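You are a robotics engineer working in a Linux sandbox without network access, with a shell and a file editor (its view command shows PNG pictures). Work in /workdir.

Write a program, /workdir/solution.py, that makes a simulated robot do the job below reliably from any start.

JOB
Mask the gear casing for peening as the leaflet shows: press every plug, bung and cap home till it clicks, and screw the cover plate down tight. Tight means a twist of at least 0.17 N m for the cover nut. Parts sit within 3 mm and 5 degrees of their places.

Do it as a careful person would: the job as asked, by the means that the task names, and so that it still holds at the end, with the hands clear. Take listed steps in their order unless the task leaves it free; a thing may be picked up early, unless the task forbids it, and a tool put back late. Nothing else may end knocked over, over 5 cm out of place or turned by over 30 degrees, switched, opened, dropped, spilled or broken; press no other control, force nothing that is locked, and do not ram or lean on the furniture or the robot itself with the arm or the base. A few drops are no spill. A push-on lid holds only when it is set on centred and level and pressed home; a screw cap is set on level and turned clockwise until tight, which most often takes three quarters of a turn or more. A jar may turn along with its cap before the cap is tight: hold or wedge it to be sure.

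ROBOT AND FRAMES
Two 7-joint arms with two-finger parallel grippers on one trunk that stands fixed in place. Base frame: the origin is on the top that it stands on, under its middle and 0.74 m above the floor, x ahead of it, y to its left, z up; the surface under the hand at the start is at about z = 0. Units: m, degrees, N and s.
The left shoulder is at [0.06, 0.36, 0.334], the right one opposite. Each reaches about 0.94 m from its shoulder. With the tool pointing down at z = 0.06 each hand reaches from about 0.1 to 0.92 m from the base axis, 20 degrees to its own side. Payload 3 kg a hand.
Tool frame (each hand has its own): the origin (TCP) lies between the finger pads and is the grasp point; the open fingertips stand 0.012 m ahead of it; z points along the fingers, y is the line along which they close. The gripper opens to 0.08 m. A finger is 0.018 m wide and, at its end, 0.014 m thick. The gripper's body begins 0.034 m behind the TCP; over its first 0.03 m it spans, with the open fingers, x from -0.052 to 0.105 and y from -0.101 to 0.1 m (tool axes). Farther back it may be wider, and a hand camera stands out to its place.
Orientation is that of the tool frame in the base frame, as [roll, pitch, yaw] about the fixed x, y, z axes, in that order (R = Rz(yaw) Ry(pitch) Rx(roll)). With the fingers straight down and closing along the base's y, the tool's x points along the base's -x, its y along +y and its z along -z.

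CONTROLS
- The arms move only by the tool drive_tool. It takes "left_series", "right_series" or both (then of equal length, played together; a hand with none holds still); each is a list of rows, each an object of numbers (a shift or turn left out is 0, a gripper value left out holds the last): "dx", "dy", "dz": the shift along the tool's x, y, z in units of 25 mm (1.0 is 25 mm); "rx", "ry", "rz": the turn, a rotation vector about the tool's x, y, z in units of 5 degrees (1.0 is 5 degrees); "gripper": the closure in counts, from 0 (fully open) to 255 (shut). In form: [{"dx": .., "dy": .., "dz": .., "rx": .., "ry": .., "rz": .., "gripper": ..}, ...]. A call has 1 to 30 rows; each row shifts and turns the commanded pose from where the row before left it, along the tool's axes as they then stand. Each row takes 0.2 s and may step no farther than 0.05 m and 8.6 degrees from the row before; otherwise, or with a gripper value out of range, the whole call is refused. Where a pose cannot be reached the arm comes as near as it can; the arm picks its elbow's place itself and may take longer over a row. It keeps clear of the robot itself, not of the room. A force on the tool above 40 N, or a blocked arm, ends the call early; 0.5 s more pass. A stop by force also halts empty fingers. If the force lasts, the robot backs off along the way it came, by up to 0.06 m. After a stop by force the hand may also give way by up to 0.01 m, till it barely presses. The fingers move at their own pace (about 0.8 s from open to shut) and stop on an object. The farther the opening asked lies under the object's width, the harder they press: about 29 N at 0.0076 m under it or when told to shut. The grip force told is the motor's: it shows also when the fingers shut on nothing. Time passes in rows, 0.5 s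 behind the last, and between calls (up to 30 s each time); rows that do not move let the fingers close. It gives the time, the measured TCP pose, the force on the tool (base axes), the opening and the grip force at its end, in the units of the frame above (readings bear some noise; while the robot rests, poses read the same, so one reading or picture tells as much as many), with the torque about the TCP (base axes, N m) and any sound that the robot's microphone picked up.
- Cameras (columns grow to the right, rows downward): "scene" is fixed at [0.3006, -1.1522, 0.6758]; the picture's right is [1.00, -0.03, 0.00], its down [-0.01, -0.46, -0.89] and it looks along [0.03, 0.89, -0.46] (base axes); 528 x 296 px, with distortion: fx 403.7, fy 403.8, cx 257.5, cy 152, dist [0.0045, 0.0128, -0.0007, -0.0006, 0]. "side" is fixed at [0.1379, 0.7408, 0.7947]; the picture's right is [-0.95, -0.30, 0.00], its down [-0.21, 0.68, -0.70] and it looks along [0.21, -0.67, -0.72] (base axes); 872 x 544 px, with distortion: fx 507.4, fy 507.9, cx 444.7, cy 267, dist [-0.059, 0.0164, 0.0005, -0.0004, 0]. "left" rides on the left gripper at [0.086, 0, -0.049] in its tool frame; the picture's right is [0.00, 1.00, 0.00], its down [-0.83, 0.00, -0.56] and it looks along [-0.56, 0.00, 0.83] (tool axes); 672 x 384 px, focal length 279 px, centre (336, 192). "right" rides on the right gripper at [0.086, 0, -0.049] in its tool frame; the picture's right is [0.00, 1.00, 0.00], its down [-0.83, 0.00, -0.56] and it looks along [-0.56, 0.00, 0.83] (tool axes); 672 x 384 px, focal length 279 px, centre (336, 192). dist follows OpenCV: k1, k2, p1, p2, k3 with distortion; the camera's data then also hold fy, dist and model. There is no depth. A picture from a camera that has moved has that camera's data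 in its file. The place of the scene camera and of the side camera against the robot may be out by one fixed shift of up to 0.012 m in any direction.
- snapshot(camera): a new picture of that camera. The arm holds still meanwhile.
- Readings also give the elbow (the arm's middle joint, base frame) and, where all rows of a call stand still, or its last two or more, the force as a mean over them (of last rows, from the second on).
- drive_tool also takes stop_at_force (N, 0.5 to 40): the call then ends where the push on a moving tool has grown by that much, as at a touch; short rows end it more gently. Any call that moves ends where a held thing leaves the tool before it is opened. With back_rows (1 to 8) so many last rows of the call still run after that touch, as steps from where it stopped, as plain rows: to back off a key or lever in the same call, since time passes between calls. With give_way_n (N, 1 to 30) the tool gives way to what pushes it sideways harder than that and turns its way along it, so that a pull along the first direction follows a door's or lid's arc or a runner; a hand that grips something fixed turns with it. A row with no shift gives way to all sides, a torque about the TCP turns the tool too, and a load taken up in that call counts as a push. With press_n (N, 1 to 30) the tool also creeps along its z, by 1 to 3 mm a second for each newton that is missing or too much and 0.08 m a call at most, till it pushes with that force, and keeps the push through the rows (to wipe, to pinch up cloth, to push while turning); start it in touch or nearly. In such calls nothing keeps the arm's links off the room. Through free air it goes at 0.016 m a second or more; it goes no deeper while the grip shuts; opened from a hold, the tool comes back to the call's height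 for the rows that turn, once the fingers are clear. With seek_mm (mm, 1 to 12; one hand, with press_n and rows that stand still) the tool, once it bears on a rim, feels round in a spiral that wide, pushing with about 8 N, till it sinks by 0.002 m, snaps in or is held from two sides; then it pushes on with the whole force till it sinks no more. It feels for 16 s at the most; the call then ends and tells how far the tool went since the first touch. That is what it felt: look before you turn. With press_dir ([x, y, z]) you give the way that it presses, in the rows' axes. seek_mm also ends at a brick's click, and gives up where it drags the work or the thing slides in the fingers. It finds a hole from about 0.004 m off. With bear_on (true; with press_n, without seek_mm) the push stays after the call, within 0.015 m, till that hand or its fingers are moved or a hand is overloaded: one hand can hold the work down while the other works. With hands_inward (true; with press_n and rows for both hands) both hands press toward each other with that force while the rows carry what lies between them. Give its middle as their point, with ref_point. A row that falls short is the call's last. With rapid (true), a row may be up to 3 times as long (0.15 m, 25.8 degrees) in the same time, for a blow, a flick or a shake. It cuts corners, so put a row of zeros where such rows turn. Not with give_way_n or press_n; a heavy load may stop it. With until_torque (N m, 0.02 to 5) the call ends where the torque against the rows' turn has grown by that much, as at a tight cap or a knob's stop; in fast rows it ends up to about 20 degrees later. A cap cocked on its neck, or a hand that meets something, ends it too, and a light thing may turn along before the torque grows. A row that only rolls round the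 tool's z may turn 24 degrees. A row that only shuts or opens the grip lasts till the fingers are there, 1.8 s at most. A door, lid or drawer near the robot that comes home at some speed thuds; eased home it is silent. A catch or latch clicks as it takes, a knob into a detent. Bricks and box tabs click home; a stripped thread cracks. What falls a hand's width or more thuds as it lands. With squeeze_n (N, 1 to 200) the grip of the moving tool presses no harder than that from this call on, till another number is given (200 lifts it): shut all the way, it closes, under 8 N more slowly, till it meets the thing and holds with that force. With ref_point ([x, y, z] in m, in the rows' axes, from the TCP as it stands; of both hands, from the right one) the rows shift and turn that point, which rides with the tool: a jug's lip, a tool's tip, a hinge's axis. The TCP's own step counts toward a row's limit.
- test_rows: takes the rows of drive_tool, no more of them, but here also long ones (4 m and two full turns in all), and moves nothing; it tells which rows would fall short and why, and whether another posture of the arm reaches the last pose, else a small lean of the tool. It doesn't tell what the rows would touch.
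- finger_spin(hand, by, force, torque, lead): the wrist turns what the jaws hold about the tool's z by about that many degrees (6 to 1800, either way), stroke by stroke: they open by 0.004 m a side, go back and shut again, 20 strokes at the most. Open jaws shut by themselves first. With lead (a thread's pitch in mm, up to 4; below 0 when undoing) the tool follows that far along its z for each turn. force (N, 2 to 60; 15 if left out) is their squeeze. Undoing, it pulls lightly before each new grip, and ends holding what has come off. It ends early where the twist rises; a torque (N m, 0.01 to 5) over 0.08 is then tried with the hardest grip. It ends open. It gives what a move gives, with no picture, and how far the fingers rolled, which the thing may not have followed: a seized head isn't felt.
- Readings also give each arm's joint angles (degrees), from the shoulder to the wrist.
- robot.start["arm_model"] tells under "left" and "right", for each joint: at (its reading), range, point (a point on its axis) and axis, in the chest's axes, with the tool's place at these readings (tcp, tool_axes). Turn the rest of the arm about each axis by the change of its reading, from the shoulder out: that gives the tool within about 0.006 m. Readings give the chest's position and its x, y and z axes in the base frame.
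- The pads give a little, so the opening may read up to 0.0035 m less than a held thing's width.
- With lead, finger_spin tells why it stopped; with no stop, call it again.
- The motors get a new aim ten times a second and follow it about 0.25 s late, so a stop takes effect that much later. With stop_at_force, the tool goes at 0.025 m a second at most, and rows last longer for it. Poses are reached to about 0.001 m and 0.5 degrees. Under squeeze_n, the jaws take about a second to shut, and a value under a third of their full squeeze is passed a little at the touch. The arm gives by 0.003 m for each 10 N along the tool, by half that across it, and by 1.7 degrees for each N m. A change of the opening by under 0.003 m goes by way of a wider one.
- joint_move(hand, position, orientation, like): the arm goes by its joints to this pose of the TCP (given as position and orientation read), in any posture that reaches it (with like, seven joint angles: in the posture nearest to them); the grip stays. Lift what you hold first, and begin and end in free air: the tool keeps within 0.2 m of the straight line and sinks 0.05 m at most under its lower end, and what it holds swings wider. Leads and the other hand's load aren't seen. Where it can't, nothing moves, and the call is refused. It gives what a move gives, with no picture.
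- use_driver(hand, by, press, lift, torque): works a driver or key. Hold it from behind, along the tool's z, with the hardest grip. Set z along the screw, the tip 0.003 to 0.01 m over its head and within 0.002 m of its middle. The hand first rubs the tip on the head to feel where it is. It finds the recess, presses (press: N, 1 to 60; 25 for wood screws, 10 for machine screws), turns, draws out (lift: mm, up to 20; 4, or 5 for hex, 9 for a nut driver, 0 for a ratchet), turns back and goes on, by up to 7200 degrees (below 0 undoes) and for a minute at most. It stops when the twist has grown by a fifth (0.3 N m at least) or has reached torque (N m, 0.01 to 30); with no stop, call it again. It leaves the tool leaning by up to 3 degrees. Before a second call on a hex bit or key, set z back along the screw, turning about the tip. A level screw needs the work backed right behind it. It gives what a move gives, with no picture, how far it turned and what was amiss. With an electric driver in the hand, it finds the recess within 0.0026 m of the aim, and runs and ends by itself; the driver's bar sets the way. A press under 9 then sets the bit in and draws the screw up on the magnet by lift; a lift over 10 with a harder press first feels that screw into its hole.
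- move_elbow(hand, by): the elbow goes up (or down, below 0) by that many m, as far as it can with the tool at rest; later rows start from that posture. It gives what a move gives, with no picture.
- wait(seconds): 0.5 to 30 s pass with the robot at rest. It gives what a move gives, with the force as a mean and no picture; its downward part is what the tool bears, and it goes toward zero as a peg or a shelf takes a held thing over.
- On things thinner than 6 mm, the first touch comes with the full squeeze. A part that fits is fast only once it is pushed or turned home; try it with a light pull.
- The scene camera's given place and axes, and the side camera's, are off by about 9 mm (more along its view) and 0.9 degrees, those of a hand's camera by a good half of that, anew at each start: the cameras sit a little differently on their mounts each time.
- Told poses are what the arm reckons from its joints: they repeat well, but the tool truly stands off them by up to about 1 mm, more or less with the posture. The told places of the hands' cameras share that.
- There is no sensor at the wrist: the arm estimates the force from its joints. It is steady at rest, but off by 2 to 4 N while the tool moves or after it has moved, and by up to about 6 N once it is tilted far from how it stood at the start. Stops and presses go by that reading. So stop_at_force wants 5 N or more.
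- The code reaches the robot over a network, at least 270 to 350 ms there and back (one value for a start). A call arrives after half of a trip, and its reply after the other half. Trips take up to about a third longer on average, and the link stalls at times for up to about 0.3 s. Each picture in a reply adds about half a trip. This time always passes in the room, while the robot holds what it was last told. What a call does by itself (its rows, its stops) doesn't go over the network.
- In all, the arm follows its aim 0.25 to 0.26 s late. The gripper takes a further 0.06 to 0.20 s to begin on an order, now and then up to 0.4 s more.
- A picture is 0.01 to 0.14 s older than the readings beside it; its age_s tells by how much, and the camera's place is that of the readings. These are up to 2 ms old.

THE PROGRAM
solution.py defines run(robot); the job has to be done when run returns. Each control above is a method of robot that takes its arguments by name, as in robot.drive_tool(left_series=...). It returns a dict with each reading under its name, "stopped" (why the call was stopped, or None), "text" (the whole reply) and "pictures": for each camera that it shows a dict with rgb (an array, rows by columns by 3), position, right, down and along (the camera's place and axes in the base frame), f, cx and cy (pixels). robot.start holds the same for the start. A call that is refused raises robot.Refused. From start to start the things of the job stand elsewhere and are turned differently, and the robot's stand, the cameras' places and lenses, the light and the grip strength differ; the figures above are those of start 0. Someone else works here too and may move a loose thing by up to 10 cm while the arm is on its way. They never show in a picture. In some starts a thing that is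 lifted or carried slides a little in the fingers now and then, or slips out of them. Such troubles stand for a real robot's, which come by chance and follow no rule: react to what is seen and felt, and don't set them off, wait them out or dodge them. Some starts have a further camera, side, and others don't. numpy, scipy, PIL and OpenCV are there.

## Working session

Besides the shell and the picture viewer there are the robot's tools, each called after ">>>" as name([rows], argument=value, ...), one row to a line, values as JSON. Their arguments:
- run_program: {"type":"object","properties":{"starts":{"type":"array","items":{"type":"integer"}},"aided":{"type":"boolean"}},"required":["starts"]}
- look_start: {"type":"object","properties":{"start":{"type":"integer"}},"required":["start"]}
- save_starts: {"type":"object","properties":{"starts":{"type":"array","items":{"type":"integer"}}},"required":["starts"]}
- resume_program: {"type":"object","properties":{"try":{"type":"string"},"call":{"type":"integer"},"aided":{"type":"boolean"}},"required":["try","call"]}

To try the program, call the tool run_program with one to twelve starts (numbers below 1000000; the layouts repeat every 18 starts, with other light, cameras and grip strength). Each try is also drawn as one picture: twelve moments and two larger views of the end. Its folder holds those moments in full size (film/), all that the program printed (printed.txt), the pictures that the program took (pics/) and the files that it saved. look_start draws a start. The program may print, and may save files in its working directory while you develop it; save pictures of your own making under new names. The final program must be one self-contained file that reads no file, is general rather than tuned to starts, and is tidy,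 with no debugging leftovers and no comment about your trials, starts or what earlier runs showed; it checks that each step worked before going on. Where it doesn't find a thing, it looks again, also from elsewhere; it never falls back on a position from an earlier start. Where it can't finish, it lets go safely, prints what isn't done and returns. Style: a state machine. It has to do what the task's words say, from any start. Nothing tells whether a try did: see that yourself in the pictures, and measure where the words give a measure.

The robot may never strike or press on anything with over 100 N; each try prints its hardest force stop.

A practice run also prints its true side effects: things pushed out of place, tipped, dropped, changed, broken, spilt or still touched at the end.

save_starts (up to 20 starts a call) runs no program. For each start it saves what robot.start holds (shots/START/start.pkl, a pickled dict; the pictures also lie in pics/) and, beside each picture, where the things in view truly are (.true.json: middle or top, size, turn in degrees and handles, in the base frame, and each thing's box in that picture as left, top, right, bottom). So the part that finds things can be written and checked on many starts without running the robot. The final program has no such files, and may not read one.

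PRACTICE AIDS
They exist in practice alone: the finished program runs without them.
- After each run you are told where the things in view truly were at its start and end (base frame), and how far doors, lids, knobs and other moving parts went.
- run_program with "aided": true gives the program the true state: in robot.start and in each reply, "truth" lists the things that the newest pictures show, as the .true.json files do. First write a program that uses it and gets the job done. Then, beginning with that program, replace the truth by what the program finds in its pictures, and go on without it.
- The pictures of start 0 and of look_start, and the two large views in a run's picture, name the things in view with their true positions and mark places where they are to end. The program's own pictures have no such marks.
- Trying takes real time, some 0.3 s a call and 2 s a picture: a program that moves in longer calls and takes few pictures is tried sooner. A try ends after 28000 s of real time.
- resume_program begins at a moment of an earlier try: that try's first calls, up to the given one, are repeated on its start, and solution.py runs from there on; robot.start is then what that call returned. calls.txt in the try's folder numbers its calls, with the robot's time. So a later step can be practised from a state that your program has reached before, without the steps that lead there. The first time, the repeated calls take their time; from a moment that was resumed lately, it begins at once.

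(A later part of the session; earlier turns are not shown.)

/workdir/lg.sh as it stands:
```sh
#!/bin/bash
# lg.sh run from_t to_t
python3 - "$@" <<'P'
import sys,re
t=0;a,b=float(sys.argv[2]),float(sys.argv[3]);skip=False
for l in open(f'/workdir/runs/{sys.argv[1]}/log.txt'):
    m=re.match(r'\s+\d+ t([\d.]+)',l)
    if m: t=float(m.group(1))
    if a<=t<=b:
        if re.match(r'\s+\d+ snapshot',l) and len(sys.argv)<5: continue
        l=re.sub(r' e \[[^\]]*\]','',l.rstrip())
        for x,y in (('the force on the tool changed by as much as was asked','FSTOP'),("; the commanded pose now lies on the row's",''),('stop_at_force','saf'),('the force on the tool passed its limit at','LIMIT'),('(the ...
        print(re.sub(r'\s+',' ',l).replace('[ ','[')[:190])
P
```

```bash
cd /workdir; cat src/h_rig.py src/b_arm.py
```

```text
# ------------------------------------------------------------------ moving

ROW_NAMES = ("dx", "dy", "dz", "rx", "ry", "rz")
ROW_TIME, ROW_SHIFT, ROW_TURN, MOST_ROWS = 0.2, 25 * MM, 5.0, 30
FULL_OPENING = 80 * MM
CONTACT_SPEED, CAREFUL_SPEED, FREE_SPEED = 0.008, 0.025, 0.15


class Halted(Exception):
    """A move was refused, found no way, or was stopped by something."""


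def closure(opening):
    """A row that only moves the fingers."""
    return {"gripper": round(255 * (1 - np.clip(opening / FULL_OPENING, 0, 1)))}


def step_of(row):
    """The shift and turn that a row stands for."""
    values = np.array([row.get(name, 0.0) for name in ROW_NAMES])
    return Pose(values[:3] * ROW_SHIFT, from_rotvec(np.radians(values[3:] * ROW_TURN)))


def rows_between(start, end, speed, opening=None):
    """Rows along the straight line between two poses."""
    shift, spin = (end.p - start.p) @ start.R, to_rotvec(start.R.T @ end.R)
    count = int(np.ceil(max(np.linalg.norm(shift) / (speed * ROW_TIME), np.degrees(np.linalg.norm(spin)) / 7) - 0.01))
    fingers = {} if opening is None else closure(opening)
    return [dict(zip(ROW_NAMES, np.r_[shift @ from_rotvec(spin * row / count) / ROW_SHIFT / count,
                                      np.degrees(spin) / ROW_TURN / count].tolist()), **fingers)
            for row in range(count)]


def twist(degrees, lead=0.0):
    """Rows that turn the tool clockwise about its z, while it follows a thread of that lead."""
    count = int(abs(degrees) / 23) + 1
    return [{"rz": degrees / count / ROW_TURN, "dz": degrees / count / 360 * lead / ROW_SHIFT}] * count


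class Rig:
    """The robot: its readings, its hand cameras and its moves."""

    def __init__(self, robot):
        self.robot, self.readings = robot, dict(robot.start)
        chest = np.array(robot.start["chest position"])
        self.arms = {hand: Arm(hand, robot.start["arm_model"][hand], chest) for hand in HANDS}
        self.cameras = {hand: Camera(hand, robot.start["pictures"][hand], self.tool(hand)) for hand in HANDS}
        self.aims = {hand: self.tool(hand) for hand in HANDS}      # the commanded poses, from which rows start
        self.clicked = False                                       # a part has clicked home, and not out again

    def call(self, control, **arguments):
        try:
            reply = getattr(self.robot, control)(**arguments)
        except self.robot.Refused as refusal:
            raise Halted(str(refusal)) from None
        self.readings.update(reply)
        for sound in re.findall("snap|pop", " ".join(re.findall("heard:.*", reply["text"]))):
            self.clicked = sound == "snap"
        return reply

    def tool(self, hand):
        axes = Rotation.from_euler("xyz", self.readings[f"{hand}_orientation"], degrees=True).as_matrix()
        return Pose(np.array(self.readings[f"{hand}_position"]), axes)

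    def opening(self, hand):
        return self.readings[f"{hand}_gripper_width"]

    @property
    def joints(self):
        return {hand: np.array(self.readings[f"{hand}_joint angles"]) for hand in HANDS}

    def view(self, hand, picture):
        """A picture that was taken at the present readings."""
        camera, balls = self.cameras[hand], [MAST_BALLS]
        for name, arm in self.arms.items():
            links = np.c_[arm.balls(self.joints[name])[0], BALL_RADIUS]
            balls += [arm.foot, links[:WRIST.start] if name == hand else links]
        tool = Pose(self.tool(hand).p, axes_of(picture) @ camera.told.R.T)
        return View(camera, tool, self.opening(hand), picture["rgb"], np.vstack(balls))

    def look(self, hand):
        return self.view(hand, self.call("snapshot", camera=hand)["pictures"][hand])

    def drive(self, hand, rows, **options):
        """Plays rows till they end or are stopped; gives why they were stopped, or None."""
        for first in range(0, len(rows), MOST_ROWS):
            some = rows[first:first + MOST_ROWS]
            stopped = self.call("drive_tool", **{f"{hand}_series": some}, **options)["stopped"]
            self.aims[hand] = reduce(Pose.then, map(step_of, some), self.aims[hand])
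            if stopped or "press_n" in options or self.lag(hand) > 15 * MM:
                self.aims[hand] = self.tool(hand)
                return stopped
        return None

    def lag(self, hand):
        return np.linalg.norm(self.tool(hand).p - self.aims[hand].p)

    def glide(self, hand, pose, opening=None):
        """Moves straight to a pose through free air, while the fingers go to that opening."""
        stopped = self.drive(hand, rows_between(self.aims[hand], pose, FREE_SPEED, opening) + [{}])
        if stopped or np.linalg.norm(self.tool(hand).p - pose.p) > 5 * MM:
            raise Halted(stopped or "the hand fell short")

    def lower(self, hand, pose, slow_over, force, opening=None):
        """Moves over a pose and straight down to it, slowly at the end; a push of that force ends it."""
        drop = max(self.aims[hand].p[2] - pose.p[2] - 4 * MM, 0)
        over, near = pose.shifted(UP * drop), pose.shifted(UP * min(slow_over, drop))
        rows = (rows_between(self.aims[hand], over, CAREFUL_SPEED if drop > slow_over else CONTACT_SPEED, opening)
                + rows_between(over, near, CAREFUL_SPEED) + rows_between(near, pose, CONTACT_SPEED))
        self.drive(hand, rows + [{}], stop_at_force=force)

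    def lift(self, hand, height, opening=None, then=None):
        """Sets the fingers to an opening, moves straight up to a height, and on to a point."""
        aim = self.aims[hand]
        top = aim.shifted(UP * max(height - aim.p[2], 0))
        rows = ([] if opening is None else [closure(opening)]) + rows_between(aim, top, FREE_SPEED)
        if then is not None:
            rows += rows_between(top, Pose(then, top.R), FREE_SPEED)
        if rows:
            self.drive(hand, rows + [{}])

    def travel(self, hand, goal, space):
        """Brings an arm into a posture by a way that is clear of the room and of the robot."""
        start = self.joints[hand]
        if abs(start - goal).max() < 3:
            return
        route = space.route(hand, start, goal, self.joints[other_hand(hand)])
        if route is None:
            raise Halted("there is no clear way")
        for stop in route:
            self._swing(hand, stop)

    def _swing(self, hand, joints, halvings=2):
        """A straight move of the joints; one that is refused is tried in halves."""
        pose = self.arms[hand].tool(joints)
        try:
            reply = self.call("joint_move", hand=hand, position=pose.p.tolist(), like=joints.tolist(),
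                              orientation=Rotation.from_matrix(pose.R).as_euler("xyz", degrees=True).tolist())
        except Halted:
            if not halvings:
                raise
            for stop in ((self.joints[hand] + joints) / 2, joints):
                self._swing(hand, stop, halvings - 1)
        else:
            self.aims[hand] = self.tool(hand) if reply["stopped"] else pose
            if reply["stopped"]:
                raise Halted(reply["stopped"])

# ------------------------------------------------------------- kinematics

UPPER_ARM, FOREARM, ELBOW_OFFSET = 0.316, 0.384, 0.0825
WRIST_TO_TCP = np.array([-0.088, 0.0, 0.207])
JOINT_AXES = (2, 1, 2, 1, 2, 1, 2)
# From each joint to the next one, with the right arm stretched upright.
JOINT_STEPS = np.array([[0, 0, 0], [0, 0, 0], [0, 0, 0], [ELBOW_OFFSET, 0, UPPER_ARM],
                        [-ELBOW_OFFSET, 0, FOREARM], [0, 0, 0], WRIST_TO_TCP])
# Balls that fill the right arm: joint (from 0) that carries it, x, y, z, radius in mm.
ARM_BALLS = np.array([
    [0, 0, 0, -165, 58], [0, 0, -10, -115, 58], [0, 0, -35, -60, 60], [0, 0, -68, 0, 62],
    [1, 0, 68, 0, 62], [1, 0, 35, 60, 60], [1, 0, 10, 115, 58], [1, 0, 0, 170, 58],
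    [2, 0, 0, 220, 58], [2, 35, 28, 270, 56], [2, 82, 55, 316, 57],
    [3, 0, -55, 0, 57], [3, -45, -25, 45, 56], [3, -82, 0, 95, 58],
    [4, 0, 0, -240, 56], [4, 0, 35, -185, 46], [4, 0, 70, -130, 38], [4, 0, 82, -70, 40],
    [4, 0, 78, 0, 53], [4, 0, 35, 0, 52],
    [5, 0, 0, 0, 52], [5, -88, 0, -35, 47], [5, -88, 0, 20, 47],
    [6, 0, 0, -130, 46], [6, 0, 50, -122, 34],
    [6, 0, 0, -88, 36], [6, 0, 38, -85, 34], [6, 0, -38, -85, 34],
    [6, 0, 75, -82, 30], [6, 0, -75, -82, 30], [6, 0, 80, -55, 24], [6, 0, -80, -55, 24],
    [6, 0, 40, -55, 24], [6, 0, -40, -55, 24], [6, 0, 0, -55, 24],
    [6, 88, 0, -52, 24], [6, 60, 0, -85, 18],
    [6, 0, 22, -20, 16], [6, 0, -22, -20, 16], [6, 0, 16, 0, 13], [6, 0, -16, 0, 13]])
BALL_JOINT = ARM_BALLS[:, 0]
BALL_RADIUS = ARM_BALLS[:, 4] * MM
# Balls that fill an arm's foot, from the point under the shoulder, and the camera mast.
FOOT_BALLS = MM * np.array([
    [0, 0, 15, 74], [0, 0, 65, 68], [0, 0, 115, 62], [-80, 0, 45, 72],
    [-35, 45, 10, 50], [-35, -45, 10, 50], [-100, 40, 10, 50], [-100, -40, 10, 50]])
FOOT_RADIUS, FOOT_TOP = 92 * MM, 158 * MM       # of the cylinder round a foot
MAST_BALLS = MM * np.array(
    [[0, 0, 25, 54], [45, 0, 92, 30], [0, 0, 85, 42], [-50, 0, 92, 32], [-90, 0, 92, 32]]
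    + [[-0.22 * (z - 100), 0, z, 26] for z in range(130, 1000, 35)])


class Arm:
    """Forward and inverse kinematics of one arm; the left is the right one mirrored."""

    def __init__(self, hand, model, chest):
        self.side = 1.0 if hand == "left" else -1.0
        self.mirror = np.array([1.0, -self.side, 1.0])
        self.shoulder = np.array(model["point"][0]) + chest
        self.low, self.high = np.array(model["range"]).T
        self.foot = FOOT_BALLS + np.r_[self.shoulder[:2], 0, 0]

    def _frames(self, joints):
        rot = np.broadcast_to(np.eye(3), (len(joints), 3, 3))
        at = np.zeros((len(joints), 3))
        for i, axis in enumerate(JOINT_AXES):
            if i < 6:
                at = at + rot @ JOINT_STEPS[i]
                rot = rot @ turn(axis, joints[:, i])
            else:
                at = at + rot @ WRIST_TO_TCP
                rot = rot @ turn(axis, joints[:, i])
            yield at, rot

    def tool(self, joints):
        *_, (at, rot) = self._frames(np.asarray(joints, float)[None])
        return Pose(at[0] * self.mirror + self.shoulder,
                    rot[0] * np.outer(self.mirror, self.mirror))

    def balls(self, joints):
        """Centres of the arm's balls for each row of joint angles."""
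        centres = [at[:, None] + (rot @ (ARM_BALLS[BALL_JOINT == i, 1:4].T * MM)).transpose(0, 2, 1)
                   for i, (at, rot) in enumerate(self._frames(np.atleast_2d(joints)))]
        return np.concatenate(centres, axis=1) * self.mirror + self.shoulder

    def postures(self, pose, step=3.0):
        """Postures that reach the pose, by last joint and branch, and their margin to the stops.

        The margin is negative where a posture doesn't exist.
        """
        q7 = np.tile(np.arange(self.low[6] + 2, self.high[6] - 1, step), 2)
        link6 = (pose.R * np.outer(self.mirror, self.mirror)) @ turn(2, -q7)
        wrist = (pose.p - self.shoulder) * self.mirror - link6 @ WRIST_TO_TCP
        upper, fore = JOINT_STEPS[3], JOINT_STEPS[4]
        bend = ((wrist ** 2).sum(1) - upper @ upper - fore @ fore) / (
            2 * np.linalg.norm(upper) * np.linalg.norm(fore))
        q4 = angle_between(upper, fore) + np.degrees(np.arccos(np.clip(bend, -1, 1)))
        in4 = turn(1, -q4) @ upper + fore
        x, y, z = np.einsum("nij,ni->jn", link6, wrist)
        spread = in4[:, 2] / np.hypot(x, z)
        branch = np.repeat([1, -1], len(q7) // 2)
        q6 = branch * np.arccos(np.clip(spread, -1, 1)) - np.arctan2(x, z)
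        q5 = wrap(np.degrees(np.arctan2(0, in4[:, 0])
                             - np.arctan2(y, x * np.cos(q6) + z * np.sin(q6))))
        q6 = wrap(np.degrees(q6) - 70) + 70
        link3 = link6 @ turn(1, -q6) @ turn(2, -q5) @ turn(1, -q4)
        q1 = np.degrees(np.arctan2(link3[:, 1, 2], link3[:, 0, 2]))
        q2 = np.degrees(np.arccos(np.clip(link3[:, 2, 2], -1, 1)))
        q3 = np.degrees(np.arctan2(link3[:, 2, 1], -link3[:, 2, 0]))
        joints = np.vstack([np.c_[q1, q2, q3, q4, q5, q6, q7],
                            np.c_[wrap(q1 + 180), -q2, wrap(q3 + 180), q4, q5, q6, q7]])
        margin = np.minimum(joints - self.low, self.high - joints).min(1)
        margin[np.tile((abs(bend) > 1) | (abs(spread) > 1), 2)] = -1
        return joints, margin


# A finger from its tip up: z, half of its breadth, and its inner and outer face from the pad.
FINGER_SHAPE = MM * np.array([[12, 9, 0, 14.5], [-12, 10, 0, 18], [-18, 11, 0, 27], [-44, 12, 12, 48]])
# The rest of the hand as boxes: its body, the block behind it, the camera and its bracket.
HAND_BOXES = MM * np.array([
    [[-21, -103, -70], [21, 103, -37]], [[-30, -103, -103], [30, 103, -70]], [[-53, -18, -88], [-21, 18, -43]],
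    [[72, -15, -90], [108, 15, -46]], [[30, -6, -105], [72, 6, -72]]])
```

```bash
cd /workdir; for n in 200 202 203 206; do echo == $n; grep -v '^ *[0-9]* t[0-9]' runs/030_start$n/printed.txt | cut -c1-150 | uniq -c | head -70; done; cat extra_drop.py
```

```text
== 200
      1 [130] DROP cover plate [320.2 -66.  149.6]
      1 [133] The cover plate has left the fingers.
      1 [622] DROP wide plug [397.2 497.2 152.6]
      1 [625] The wide plug has left the fingers.
      1 [802] DROP wide plug [ 404.7 -270.4  149.6]
      1 [805] The wide plug has left the fingers.
      1 [891] DROP wide plug [ 408.6 -271.   149. ]
      1 [894] The wide plug has left the fingers.
      1 [1110] DROP stud cap [368.2 221.  149.7]
      1 [1113] The stud cap has left the fingers.
      1 [1192] DROP stud cap [353.5 220.8 149.3]
      1 [1195] The stud cap has left the fingers.
      1 [1327] DROP stud cap [267.9 331.7 152.2]
      1 [1330] The stud cap has left the fingers.
      1 [1411] Halted in approach: the hand fell short
      1 [1468] Halted in approach: the hand fell short
      1 [1471] Halted in approach: the hand fell short
      1 [1474] Halted in approach: the hand fell short
      1 [1478] Halted in approach: the hand fell short
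      1 [1482] Halted in approach: the hand fell short
      1 [1485] Halted in approach: the hand fell short
      1 [1489] Halted in approach: the hand fell short
      1 [1492] Halted in approach: the hand fell short
      1 [1496] Halted in approach: the hand fell short
      1 [1499] Halted in approach: the hand fell short
      1 [1503] Halted in approach: the hand fell short
      1 [1506] Halted in approach: the hand fell short
      1 [1510] Halted in approach: the hand fell short
      1 [1513] Halted in approach: the hand fell short
      1 [1517] Halted in approach: the hand fell short
      1 [1520] Halted in approach: the hand fell short
      1 [1524] Halted in approach: the hand fell short
      1 [1528] Halted in approach: the hand fell short
      1 [1531] Halted in approach: the hand fell short
      1 [1535] Halted in approach: the hand fell short
      1 [1538] Halted in approach: the hand fell short
      1 [1542] Halted in approach: the hand fell short
      1 [1545] Halted in approach: the hand fell short
      1 [1550] Halted in approach: the hand fell short
      1 [1554] Halted in approach: the hand fell short
      1 [1562] Not done: stud cap, small plug, small plug, small plug, small plug, small plug, small plug.
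      1 tilts smallpl:96 studcap:88
== 202
      1 [116] DROP cover plate [333.2 -53.5 173.7]
      1 [119] The cover plate has left the fingers.
      1 [226] DROP cover nut [347.2  69.3 149.9]
      1 [229] The cover nut has left the fingers.
      1 [326] DROP cover nut [346.6 -33.  150.3]
      1 [329] The cover nut has left the fingers.
      1 [422] The cover nut doesn't lie as planned.
      1 [451] DROP cover nut [346.9 -41.1 150.6]
      1 [454] The cover nut has left the fingers.
      1 [554] DROP cover nut [324.4  -4.9 130.4]
      1 [557] The cover nut has left the fingers.
      1 [638] DROP cover nut [419.9  46.7 150. ]
      1 [641] The cover nut has left the fingers.
      1 [770] DROP cover nut [ 419.6 -206.6  150.4]
      1 [774] The cover nut has left the fingers.
      1 [894] DROP cover nut [ 362.8 -165.5  149.8]
      1 [897] The cover nut has left the fingers.
      1 [1198] DROP large bung [379.  127.7 161.7]
      1 [1201] The large bung has left the fingers.
      1 [1883] Not done: cover nut.
      1 tilts 
== 203
      1 [171] DROP cover nut [499.7  66.9 150.2]
      1 [174] The cover nut has left the fingers.
      1 [273] DROP cover nut [497.6  68.1 149.3]
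      1 [276] The cover nut has left the fingers.
      1 [675] DROP small bung [ 444.  -197.1  150.4]
      1 [679] The small bung has left the fingers.
      1 [798] DROP large bung [324.7 212.9 127. ]
      1 [801] The large bung has left the fingers.
      1 [1108] DROP wide plug [554.1 427.7 150.2]
      1 [1112] The wide plug has left the fingers.
      1 [1273] The wide plug didn't go onto its seat.
      1 [1277] Halted in carry: stopped in row 3 (left hand): the arm was blocked (arm near the robot's body); the commanded pose is now the measured one
      1 [1281] Halted in carry: stopped in row 2 (left hand): the arm was blocked (arm near the robot's body); the commanded pose is now the measured one
      1 [1285] Halted in carry: stopped in row 3 (left hand): the arm was blocked (arm near the robot's body); the commanded pose is now the measured one
      1 [1289] Halted in carry: stopped in row 2 (left hand): the arm was blocked (arm near the robot's body); the commanded pose is now the measured one
      1 [1293] Halted in carry: stopped in row 3 (left hand): the arm was blocked (arm near the robot's body); the commanded pose is now the measured one
      1 [1297] Halted in carry: stopped in row 2 (left hand): the arm was blocked (arm near the robot's body); the commanded pose is now the measured one
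      1 [1301] Halted in carry: stopped in row 2 (left hand): the arm was blocked (arm near the robot's body); the commanded pose is now the measured one
      1 [1304] Halted in carry: stopped in row 2 (left hand): the arm was blocked (arm near the robot's body); the commanded pose is now the measured one
      1 [1308] Halted in carry: stopped in row 3 (left hand): the arm was blocked (arm near the robot's body); the commanded pose is now the measured one
      1 [1319] The wide plug didn't go onto its seat.
      1 [1368] DROP wide plug [530.7 473.2 114.2]
      1 [1371] The wide plug has left the fingers.
      1 [1493] DROP wide plug [606.8 515.3 152. ]
      1 [1497] The wide plug has left the fingers.
      1 [1614] DROP wide plug [543.2 403.6 178.2]
      1 [1617] The wide plug has left the fingers.
      1 [2382] Not done: wide plug.
      1 tilts wideplu:101
== 206
      1 [188] DROP cover nut [ 544.5 -207.8  150.1]
      1 [191] The cover nut has left the fingers.
      1 [311] DROP cover nut [ 223.1 -313.8  150.2]
      1 [315] The cover nut has left the fingers.
      1 [424] DROP cover nut [ 543.6 -208.2  150.5]
      1 [427] The cover nut has left the fingers.
      1 [1106] DROP wide plug [331.6 199.7 150.8]
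      1 [1109] The wide plug has left the fingers.
      1 [1300] DROP stud cap [478.1  41.9 162.8]
      1 [1303] The stud cap has left the fingers.
      1 [1373] DROP stud cap [ 401.8 -370.7  153.1]
      1 [1376] The stud cap has left the fingers.
      1 [1446] DROP stud cap [429.2 119.5 150.2]
      1 [1449] The stud cap has left the fingers.
      1 [1615] DROP stud cap [284.7  22.6 149.9]
      1 [1618] The stud cap has left the fingers.
      1 [1684] DROP stud cap [284.3  22.1 150.6]
      1 [1687] The stud cap has left the fingers.
      1 [2104] Not done: cover nut.
      1 tilts covernu:180

# practice only: let go of parts during the carry, to exercise the recovery
_RNG = []
_DROPS = [0]
_carry = Job.carry
def _dropping_carry(self):
    if not _RNG: _RNG.append(np.random.default_rng(int(abs(self.room.casing.p[0]) * 1e9) % 100000))
    rng, kind = _RNG[0], self.part.kind
    if self.sets == 0 and _DROPS[0] < 9 and rng.random() < (0.5 if kind is NUT else 0.15 if kind is PLATE else 0.33):
        _DROPS[0] += 1
        _JOB[:] = [self, 'carry']
        start, goal = self.rig.joints[self.hand], self.plan.place.above
        share = rng.random() * (rng.random() < 0.65)
        stop = start + share * (goal - start)
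        if share > 0.05 and self.space.clearance(self.hand, stop[None])[0] > 0:
            self.go(self.hand, stop)
        print('DROP', kind.name, _mm(self.rig.tool(self.hand).p))
        self.rig.drive(self.hand, [closure(self.width + 12 * MM), {}, {}])
        self.rig.drive(self.hand, [closure(0)])
        self.stance = None
        if not self.holding(): return self.lost()
    return _carry(self)
Job.carry = _dropping_carry
```

```bash
cd /workdir; cat debug.py; ./lg.sh 030_start200 1330 1480 | tail -60
```

```text
# ======================= development harness (not part of the final program)
import pickle as _pickle, time as _time, traceback as _tb
np.set_printoptions(suppress=True, precision=1, linewidth=200)
_L = []
_VIEWS = []
_JOB = []
def _log(*a):
    _L.append(' '.join(str(x) for x in a))
def _flush():
    open('log.txt', 'w').write('\n'.join(_L) + '\n')
    _pickle.dump(_VIEWS, open('views.pkl', 'wb'))
_print = print
def print(*a):
    t = _JOB[0].rig.readings['t'] if _JOB else 0
    _log('PRINT', *a); _print(f'[{t:.0f}]', *[str(x)[:160] for x in a])
_call = Rig.call
_N = [0]
def _mm(v): return np.array(v) * 1000
def _TGT(self, h, k, control):
    return np.array(k['position']) if control == 'joint_move' else self.aims[h].p if control != 'drive_tool' else reduce(Pose.then, map(step_of, k[h + '_series']), self.aims[h]).p
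def _wrapcall(self, control, **k):
    h = k.get('hand') or k.get('camera') or ('left' if 'left_series' in k else 'right' if 'right_series' in k else None)
    try:
        r = _call(self, control, **k)
    except Halted as e:
        _log('   REFUSED', control, h, str(e)[:300]); raise
    _N[0] += 1
    if self.readings['t'] > (260 if _STOP else 4200): _print('WATCHDOG'); raise SystemError
    R = self.readings
    if control == 'snapshot':
        _VIEWS.append(dict(n=_N[0], hand=h, state=_JOB[1], picture={a: b for a, b in r['pictures'][h].items() if a != 'rgb'},
                           readings={a: b for a, b in R.items() if a not in ('pictures', 'arm_model', 'text')}, part=_JOB[0].part and _JOB[0].part.kind.name, before=_JOB[0].held and (_JOB[0].held.p, _JOB[0].held.R)))
        _log(f'  {_N[0]} snapshot {h}')
    elif control != 'wait':
        extra = [l.replace('; the commanded pose is now the measured one', '').replace('stopped in row', 'STOP').replace(' hand)', ')').replace('tool went since the first touch', 'went')[:150] for l in r['text'].split('\n') if l and not l.startswith(('left_', 'right_', 'chest', 't:', 'left joints', 'right joints', 'stops so far'))]
        opts = {a: (round(b, 2) if isinstance(b, float) else b) for a, b in k.items() if a not in ('hand', 'position', 'orientation', 'like', 'left_series', 'right_series', 'press_dir')}
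        n = len(k.get(h + '_series', [])) if h else 0
        drift = ''
        if control == 'joint_move': drift = 'd%.0f' % abs(np.array(k['like']) - R[h + '_joint angles']).max()
        _log(f"  {_N[0]} t{R['t']:.1f} {control[:5]}{n or ''} {h[0]}", _mm(R[h + '_position']), 'q', np.round(R[h + '_joint angles']).astype(int), drift,
             'F', np.array(R[h + '_ft_force']), 'g%.1f/%.0f' % (R[h + '_gripper_width'] * 1000, R[h + '_gripper_force']), 'e', _mm(R[h + '_position'] - _TGT(self, h, k, control)), opts or '', *extra)
    return r
Rig.call = _wrapcall
def _wrapstate(name):
    f = getattr(Job, name)
    def g(self):
        _JOB[:] = [self, name]
        if name in _STOP: raise SystemError
        _log(name.upper(), self.part.kind.name if self.part and name not in ('choose', 'search') else '')
        t = _time.process_time(); s = f(self)
        if name in ('survey', 'search', 'examine'):
            _log('  casing', _mm(self.room.casing.p), round(heading(self.room.casing.R[:, 0]), 2))
            for p in self.room.loose:
                if name != 'examine' or np.linalg.norm(p.pose.p - self.part.pose.p) < 0.11:
                    _log('   ', p.kind.name, _mm(p.pose.p), 't%.0f n%d' % (p.tilt, len(p.sights)), '%.1f' % p.proof if p.proof else '')
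        if name == 'survey':
            _pickle.dump(dict(casing=(self.room.casing.p, self.room.casing.R), mounts={h: (c.mount.p, c.mount.R) for h, c in self.rig.cameras.items()}), open('cal.pkl', 'wb'))
        if name in ('choose', 'approach') and self.plan and s in (State.APPROACH, State.GRIP):
            pl = self.plan; gr = pl.part.pose.inverse().then(pl.pick.tool)
            _log('  plan', pl.hand, pl.part.kind.name, _mm(pl.part.pose.p), 't%.0f' % pl.part.tilt, '->', _mm(pl.target.p), 'cost %.1f %.1f %.1f' % (pl.cost, pl.pick.cost, pl.place.cost),
                 'th%.0f o%.1f z%.1f w%.0f' % (angle_between(-gr.R[:, 2], UP), np.hypot(*gr.p[:2]) * 1000, (gr.p[2] + pl.part.kind.length / 2) * 1000, (pl.pick.opening - pl.part.kind.width) * 1000), 'cpu %.1f' % (_time.process_time() - t))
        if name in ('grip', 'carry') and self.held is not None:
            _log('  held', _mm(self.held.p), 'lean %.1f %.1f' % (np.degrees(np.arctan2(self.held.R[0, 2], -self.held.R[2, 2])), np.degrees(self.held.R[1, 2])), 'shift' if name == 'carry' else '', _mm(self.shift) if name == 'carry' and self.plan.seat else '')
            if name == 'carry': _VIEWS[-1]['held'] = (self.part.kind.name, self.held.p, self.held.R)
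        if name in ('grip', 'carry', 'set', 'release', 'press', 'tighten', 'approach') and self.rig.readings.get('truth'):
            T = self.rig.readings['truth']; T = T['things'] if isinstance(T, dict) else T
            tool = self.rig.tool(self.hand)
            c = [x for x in T if x['name'] == self.part.kind.name]
            if c:
                x = min(c, key=lambda x: np.linalg.norm(np.array(x['centre']) - (tool.p if self.held is not None else self.part.pose.p if name in ('approach', 'grip') else self.plan.target.p)))
                _log('    TRUE', _mm(x['centre']), 'tilt', x.get('tilt'), 'tool', _mm(tool.local(x['centre'])) if self.held is not None else '', 'est', _mm(self.part.pose.p) if name == 'approach' else '')
        return s
    setattr(Job, name, g)
for _s in State:
    if _s is not State.DONE: _wrapstate(_s.name.lower())
def _spy(owner, name, fmt):
    f = getattr(owner, name) if owner else globals()[name]
    def g(*a, **k):
        r = f(*a, **k); _log('   ', name, fmt(a, r)); return r
    if owner: setattr(owner, name, g)
    else: globals()[name] = g
_spy(Job, 'stroke', lambda a, r: (round(r), a[2]))
_spy(None, 'calibrate', lambda a, r: r[1])
_spy(Room, 'in_hand', lambda a, r: r is not None)
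_spy(Room, 'shows_at', lambda a, r: (a[2].name, r))
def run(robot):
    try:
        _pickle.dump({a: b for a, b in dict(robot.start).items() if a != 'truth'}, open('start.pkl', 'wb'))
        Job(robot).run()
    except SystemError:
        pass
    except Exception:
        _log(_tb.format_exc()); _print(_tb.format_exc()[-900:])
    finally:
        _flush()
        try:
            job = _JOB[0]; T = job.rig.readings.get('truth') or []; T = T['things'] if isinstance(T, dict) else T
            if T: _print('tilts', ' '.join('%s:%s' % (x['name'].replace(' ', '')[:7], x.get('tilt')) for x in T if (x.get('tilt') or 0) > 1))
        except Exception:
            pass
 TRUE [380. -13. 15.] tilt 0 tool est [380.4 -12.6 14.5]
GRIP stud cap
 653 t1434.3 drive17 r [380.1 -13. 20.2] q [38 29 8 131 -8 35 -172] F [3.4 0.8 1.4] g33.0/0 {'saf': 10}
 654 t1435.8 drive1 r [380.1 -13. 20.3] q [38 29 8 131 -8 35 -172] F [3.6 1. 1.6] g13.9/36
 655 t1437.8 drive6 r [380.6 -13.3 150.2] q [34 11 13 132 -3 51 -176] F [1.9 2. -0.1] g13.9/36
 held [1.8 -0. 5.5] lean -13.7 0.0
 TRUE [380. -14. 145.] tilt 0 tool [0.3 0. 5.3] est
CARRY stud cap
 656 t1442.2 joint r [269.5 342.8 149.8] q [64 40 10 92 2 37 -36] d0 F [1.7 0. 0. ] g13.9/36
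 657 t1443.6 drive3 r [270. 343.1 105.5] q [64 44 10 92 2 33 -36] F [3. 1.8 1.9] g13.9/36
 in_hand True
 held [1.7 0. 5. ] lean -13.7 0.0 shift [-0.3 1.3 0. ]
 TRUE [270. 342. 100.] tilt 0 tool [2.4 0.3 5.1] est
SET stud cap
 659 t1449.3 drive20 r [269.8 343.6 72.4] q [64 48 10 91 1 30 -36] F [0.6 -2.5 9.6] g13.9/36 {'saf': 18} heard: snap
 TRUE [270. 343. 67.] tilt 0 tool [1.9 -0. 5.1] est
RELEASE stud cap
 660 t1451.8 drive5 r [269.8 342.2 149.4] q [63 40 11 92 1 37 -35] F [2.2 1.4 -0.9] g22.8/0
 shows_at ('stud cap', np.True_)
 TRUE [270. 343. 67.] tilt 0 tool est
CHOOSE
PRESS stud cap
 662 t1454.5 joint r [269.5 342.7 149.9] q [55 48 25 78 -21 59 -51] d0 F [1.6 2.1 -0.1] g22.8/0
 663 t1456.0 drive3 r [269.6 342.5 104.6] q [56 52 24 78 -22 55 -50] F [4.1 0.9 0.6] g0.0/28
 664 t1459.0 drive11 r [269.7 343.6 90.1] q [56 53 23 78 -23 53 -50] F [0.8 -0.5 10.9] g0.0/27 {'saf': 22}
 665 t1460.7 drive4 r [269.9 342.8 150.2] q [55 48 25 78 -21 59 -51] F [3.1 2. -1. ] g0.0/28
 TRUE [270. 343. 67.] tilt 0 tool est
CHOOSE
 plan right stud cap [17.9 90.5 8.8] t84 -> [410.6 342.6 67. ] cost 22.1 15.9 2.9 th56 o7.5 z15.1 w10 cpu 0.9
APPROACH stud cap
 666 t1464.8 joint r [153.6 139.2 232. ] q [8 52 80 109 -28 87 -144] d1 F [2. 2.8 0. ] g0.0/28
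 667 t1466.2 joint r [16.8 89.2 209.3] q [20 58 88 120 -43 94 -138] d2 F [3.3 1.4 0.6] g0.0/28
 668 t1467.5 drive6 r [17.5 90.4 172.5] q [21 59 83 120 -46 91 -139] F [3.1 1.9 1.5] g25.2/0 right hand out of reach, approached as far as the arm can: row 2 (row 2: the arm would meet the o
PRINT Halted in approach: the hand fell short
RECOVER stud cap
 669 t1468.9 drive3 r [17.8 89.3 210.1] q [19 57 87 120 -43 94 -139] F [2.6 1.9 -1.2] g25.2/0
CHOOSE
 plan right stud cap [17.9 90.5 8.8] t84 -> [410.6 342.6 67. ] cost 58.1 51.6 3.1 th56 o7.5 z15.1 w10 cpu 0.8
APPROACH stud cap
 670 t1471.0 drive6 r [18.1 90.3 173.4] q [21 60 83 120 -46 91 -138] F [1.7 0. 1.2] g25.2/0 right hand out of reach, approached as far as the arm can: row 2 (row 2: the arm would meet the ot
PRINT Halted in approach: the hand fell short
RECOVER stud cap
 671 t1472.4 drive3 r [17.9 90. 209.3] q [20 58 87 120 -43 94 -139] F [2. 1. -0.9] g25.2/0
CHOOSE
 plan right stud cap [17.9 90.5 8.8] t84 -> [410.6 342.6 67. ] cost 118.1 111.6 3.1 th56 o7.5 z15.1 w10 cpu 0.8
APPROACH stud cap
 672 t1474.5 drive6 r [18. 90.8 172.7] q [21 59 83 120 -46 91 -139] F [3.5 0.7 1.8] g25.2/0 right hand out of reach, approached as far as the arm can: row 2 (row 2: the arm would meet the ot
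PRINT Halted in approach: the hand fell short
RECOVER stud cap
 673 t1475.9 drive3 r [17.4 89.1 209.8] q [20 57 87 120 -42 94 -139] F [2. 1.3 -0.8] g25.2/0
CHOOSE
 plan right stud cap [17.9 90.5 8.8] t84 -> [410.6 342.6 67. ] cost 202.1 195.6 3.1 th56 o7.5 z15.1 w10 cpu 0.8
APPROACH stud cap
 674 t1478.0 drive6 r [18.1 90.3 172.4] q [21 59 83 120 -46 91 -139] F [2.6 1.4 1.1] g25.2/0 right hand out of reach, approached as far as the arm can: row 2 (row 2: the arm would meet the o
PRINT Halted in approach: the hand fell short
RECOVER stud cap
 675 t1479.5 drive3 r [17.3 89.2 210.9] q [20 57 88 120 -43 94 -139] F [3.5 0.7 -2.1] g25.2/0
CHOOSE
 plan right stud cap [17.9 90.5 8.8] t84 -> [410.6 342.6 67. ] cost 310.1 303.6 3.1 th56 o7.5 z15.1 w10 cpu 0.8
APPROACH stud cap
```

```bash
cd /workdir; ./lg.sh 030_start203 1112 1325 | tail -100
```

```text
 553 t1253.6 drive1 l [552.9 429.7 17.6] q [-26 48 13 99 8 78 16] F [6.1 -3.5 0.7] g14.5/42
 554 t1255.7 drive6 l [552.7 429.6 149.7] q [-27 32 14 102 10 89 18] F [4.1 -2.4 -1.2] g14.5/43
 held [5.8 -0. 16.6] lean -55.7 -0.0
 TRUE [540. 420. 143.] tilt 100 tool [6.1 -0.3 16.2] est
CARRY wide plug
 555 t1258.8 joint l [423.4 838.8 188. ] q [-77 17 26 126 -73 31 14] d4 F [2.9 1. -2.5] g14.5/42
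 REFUSED joint_move left it found no way there; nothing moved
 556 t1261.0 joint l [555.6 507.6 104.5] q [-69 28 40 135 -94 6 16] d3 F [-1.9 -0.9 -2. ] g14.5/42
 557 t1263.7 joint l [450.3 184.2 166.2] q [-66 40 58 146 -110 -17 11] d4 F [0.6 -2.8 0.5] g14.5/42
 558 t1266.2 joint l [311.9 304.6 150. ] q [-110 47 53 165 -138 -18 18] d6 F [-1. -5.2 -1.3] g14.5/42
 559 t1267.6 drive3 l [312.3 304.8 107.3] q [-106 56 44 162 -142 -12 14] F [-1.3 -3.2 -2.4] g14.5/42
 in_hand True
 held [6.6 -0. 17.2] lean -55.7 -0.0 shift [0. 0. 0.]
 TRUE [318. 296. 94.] tilt 2 tool [5.1 0.5 16.1] est
SET wide plug
 561 t1270.7 drive15 l [313.1 306.3 91.6] q [-105 59 41 160 -143 -11 13] F [-0.8 -4. -1.4] g14.5/42 {'saf': 18} the left forearm leant on something, up to 40 N hardest press of base, trunk o
 562 t1271.9 drive2 l [313.2 306.3 94.3] q [-105 59 42 160 -142 -11 13] F [-3.1 -5.3 -1.1] g14.5/42 the left forearm leant on something, up to 6 N hardest press of base, trunk or arm so far:
 563 t1273.1 drive10 l [313.2 306.3 94.2] q [-105 59 42 160 -142 -11 13] F [-0.7 -4.8 -1.6] g14.5/42 {'press_n': 12, 'seek_mm': 3} hardest press of base, trunk or arm so far: 38 N STOP 2 (le
PRINT The wide plug didn't go onto its seat.
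 TRUE [319. 297. 81.] tilt 3 tool [4.8 0.3 16.5] est
REPLAN wide plug
 564 t1274.8 drive4 l [312.2 305.1 149.9] q [-110 47 52 166 -136 -18 16] F [-2.4 -4.1 -1.3] g14.5/42 hardest press of base, trunk or arm so far: 38 N
CARRY wide plug
 565 t1276.0 joint l [312. 305.2 149.8] q [-109 46 52 166 -135 -18 16] d8 F [-2.4 -4.4 -1.7] g14.5/42 hardest press of base, trunk or arm so far: 38 N
 566 t1277.3 drive3 l [312.1 305.2 136.2] q [-108 49 49 165 -136 -16 14] F [-1. -3.5 -1.7] g14.5/42 hardest press of base, trunk or arm so far: 38 N STOP 3 (left): the arm was blocked (arm n
PRINT Halted in carry: stopped in row 3 (left hand): the arm was blocked (arm near the robot's body); the commanded pose is now the measured one
RECOVER wide plug
REPLAN wide plug
 567 t1278.7 drive2 l [312. 304.7 149.7] q [-109 46 52 166 -134 -18 14] F [-2.7 -5.5 -1.7] g14.5/42 hardest press of base, trunk or arm so far: 38 N
CARRY wide plug
 568 t1279.9 joint l [312. 304.7 149.8] q [-110 46 52 166 -136 -18 16] d8 F [-1.9 -4.1 -2.7] g14.5/42 hardest press of base, trunk or arm so far: 38 N
 569 t1281.2 drive3 l [311.9 304.9 141.4] q [-109 48 50 165 -136 -17 15] F [-1.3 -4.1 -0.6] g14.5/43 hardest press of base, trunk or arm so far: 38 N STOP 2 (left): the arm was blocked (arm 
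PRINT Halted in carry: stopped in row 2 (left hand): the arm was blocked (arm near the robot's body); the commanded pose is now the measured one
RECOVER wide plug
REPLAN wide plug
 570 t1282.5 drive2 l [312. 304.8 150.2] q [-109 46 52 166 -135 -18 15] F [-1.3 -5.5 -1.6] g14.5/42 hardest press of base, trunk or arm so far: 38 N
CARRY wide plug
 571 t1283.8 joint l [311.9 304.7 150.2] q [-110 47 53 166 -137 -18 18] d6 F [-2.8 -5.5 -1.3] g14.5/41 hardest press of base, trunk or arm so far: 38 N
 572 t1285.2 drive3 l [312.1 304.3 123.3] q [-107 53 46 163 -139 -14 14] F [-1.6 -3.7 -2.2] g14.5/42 hardest press of base, trunk or arm so far: 38 N STOP 3 (left): the arm was blocked (arm 
PRINT Halted in carry: stopped in row 3 (left hand): the arm was blocked (arm near the robot's body); the commanded pose is now the measured one
RECOVER wide plug
REPLAN wide plug
 573 t1286.7 drive3 l [311.6 304.4 150.4] q [-110 47 52 166 -136 -18 15] F [-1.9 -4.9 -1.4] g14.5/42 hardest press of base, trunk or arm so far: 38 N
CARRY wide plug
 574 t1287.9 joint l [311.6 304.4 150.2] q [-110 46 52 166 -135 -18 16] d8 F [-1.8 -4.1 -1.4] g14.5/42 hardest press of base, trunk or arm so far: 38 N
 575 t1289.2 drive3 l [311.9 305.2 143.2] q [-109 47 50 165 -135 -17 14] F [-0.5 -3.4 -0.9] g14.5/42 hardest press of base, trunk or arm so far: 38 N STOP 2 (left): the arm was blocked (arm 
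PRINT Halted in carry: stopped in row 2 (left hand): the arm was blocked (arm near the robot's body); the commanded pose is now the measured one
RECOVER wide plug
REPLAN wide plug
 576 t1290.5 drive2 l [312.1 304.6 149.5] q [-109 46 52 166 -134 -18 15] F [-1.3 -3.8 -2.7] g14.5/42 hardest press of base, trunk or arm so far: 38 N
CARRY wide plug
 577 t1291.7 joint l [312. 304.5 149.4] q [-110 46 53 166 -136 -18 17] d7 F [-1.4 -5.1 -2.9] g14.5/42 hardest press of base, trunk or arm so far: 38 N
 578 t1293.0 drive3 l [313. 305.3 129.7] q [-108 51 48 164 -138 -15 14] F [-3.1 -3.2 -0.3] g14.5/42 hardest press of base, trunk or arm so far: 38 N STOP 3 (left): the arm was blocked (arm n
PRINT Halted in carry: stopped in row 3 (left hand): the arm was blocked (arm near the robot's body); the commanded pose is now the measured one
RECOVER wide plug
REPLAN wide plug
 579 t1294.5 drive3 l [311.9 304.5 150.7] q [-110 46 52 166 -135 -18 15] F [-1.4 -4.1 -2.8] g14.5/42 hardest press of base, trunk or arm so far: 38 N
CARRY wide plug
 580 t1295.7 joint l [311.8 304.5 150.7] q [-110 46 53 166 -136 -18 17] d7 F [-1.3 -4.5 -1.8] g14.5/42 hardest press of base, trunk or arm so far: 38 N
 581 t1296.9 drive3 l [311.8 304.1 139.9] q [-109 49 50 165 -137 -16 15] F [-1.9 -4.6 -2.2] g14.5/42 hardest press of base, trunk or arm so far: 38 N STOP 2 (left): the arm was blocked (arm 
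PRINT Halted in carry: stopped in row 2 (left hand): the arm was blocked (arm near the robot's body); the commanded pose is now the measured one
RECOVER wide plug
REPLAN wide plug
 582 t1298.2 drive2 l [312.3 305.3 149.7] q [-110 46 52 166 -135 -18 16] F [-1.9 -5. -1.3] g14.5/42 hardest press of base, trunk or arm so far: 38 N
CARRY wide plug
 583 t1299.5 joint l [312.3 305.3 149.7] q [-110 46 52 166 -136 -18 16] d8 F [-0.8 -5.5 -1.2] g14.5/42 hardest press of base, trunk or arm so far: 38 N
 584 t1300.7 drive3 l [312. 305.4 143.1] q [-109 48 50 165 -136 -17 14] F [-1.2 -4.8 -2.6] g14.5/42 hardest press of base, trunk or arm so far: 38 N STOP 2 (left): the arm was blocked (arm n
PRINT Halted in carry: stopped in row 2 (left hand): the arm was blocked (arm near the robot's body); the commanded pose is now the measured one
RECOVER wide plug
REPLAN wide plug
 585 t1302.0 drive2 l [311.9 304.2 149.6] q [-110 46 52 166 -135 -18 14] F [-0.8 -4.2 -2.6] g14.5/42 hardest press of base, trunk or arm so far: 38 N
CARRY wide plug
 586 t1303.2 joint l [312. 304.1 149.6] q [-110 46 52 166 -136 -18 16] d8 F [-0.6 -3.3 -1.7] g14.5/42 hardest press of base, trunk or arm so far: 38 N
 587 t1304.4 drive3 l [312.2 305. 144.2] q [-109 48 50 165 -136 -17 14] F [-1.5 -4.7 -1.1] g14.5/42 hardest press of base, trunk or arm so far: 38 N STOP 2 (left): the arm was blocked (arm n
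PRINT Halted in carry: stopped in row 2 (left hand): the arm was blocked (arm near the robot's body); the commanded pose is now the measured one
RECOVER wide plug
REPLAN wide plug
 588 t1305.7 drive2 l [312.1 305.1 149.8] q [-110 46 52 166 -135 -18 15] F [-1.4 -4. -1.3] g14.5/42 hardest press of base, trunk or arm so far: 38 N
CARRY wide plug
 589 t1306.9 joint l [312.2 305.1 149.8] q [-110 46 52 166 -136 -18 16] d8 F [-2.2 -3.4 -1.5] g14.5/42 hardest press of base, trunk or arm so far: 38 N
 590 t1308.2 drive3 l [312.7 305.3 133.9] q [-108 50 48 164 -137 -16 14] F [-2. -4. -2.2] g14.5/43 hardest press of base, trunk or arm so far: 38 N STOP 3 (left): the arm was blocked (arm ne
PRINT Halted in carry: stopped in row 3 (left hand): the arm was blocked (arm near the robot's body); the commanded pose is now the measured one
RECOVER wide plug
REPLAN wide plug
 591 t1309.5 drive2 l [311.8 304.2 150.2] q [-110 46 52 166 -135 -18 14] F [-2. -3.5 -1. ] g14.5/42 hardest press of base, trunk or arm so far: 38 N
CARRY wide plug
 592 t1310.8 joint l [312. 305. 150.2] q [-110 47 54 165 -138 -18 19] d5 F [-1.5 -2.5 -1.3] g14.5/42 hardest press of base, trunk or arm so far: 38 N
 593 t1312.2 drive3 l [312.4 304.4 109.1] q [-106 56 44 162 -141 -12 15] F [-0.7 -3.7 0.4] g14.5/41 hardest press of base, trunk or arm so far: 38 N
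 in_hand True
 held [6.2 -0. 16.9] lean -55.7 -0.0 shift [0. 0. 0.]
 TRUE [318. 295. 95.] tilt 2 tool [5.5 0.1 17. ] est
SET wide plug
 595 t1315.9 drive15 l [311.9 305.2 89. ] q [-105 60 41 160 -143 -11 13] F [-2.9 -9.8 2.7] g14.5/42 {'saf': 18} the left forearm leant on something, up to 38 N hardest press of base, trunk o
 596 t1317.2 drive2 l [311.9 304.9 91.7] q [-105 59 41 160 -143 -11 13] F [-4. -5.3 -2.5] g14.5/42 the left forearm leant on something, up to 19 N hardest press of base, trunk or arm so far:
 597 t1318.6 drive10 l [312. 305.1 89.8] q [-105 59 41 160 -143 -11 13] F [-3.9 -7.4 1.3] g14.5/42 {'press_n': 12, 'seek_mm': 3} the left forearm leant on something, up to 40 N hardest press
PRINT The wide plug didn't go onto its seat.
 TRUE [317. 296. 76.] tilt 0 tool [5.6 -0.2 16.4] est
REPLAN wide plug
 598 t1320.3 drive4 l [312.2 304.5 149.8] q [-110 46 52 166 -135 -18 16] F [-2.3 -4.8 -0.9] g14.5/42 the left forearm leant on something, up to 13 N hardest press of base, trunk or arm so fa
CARRY wide plug
```

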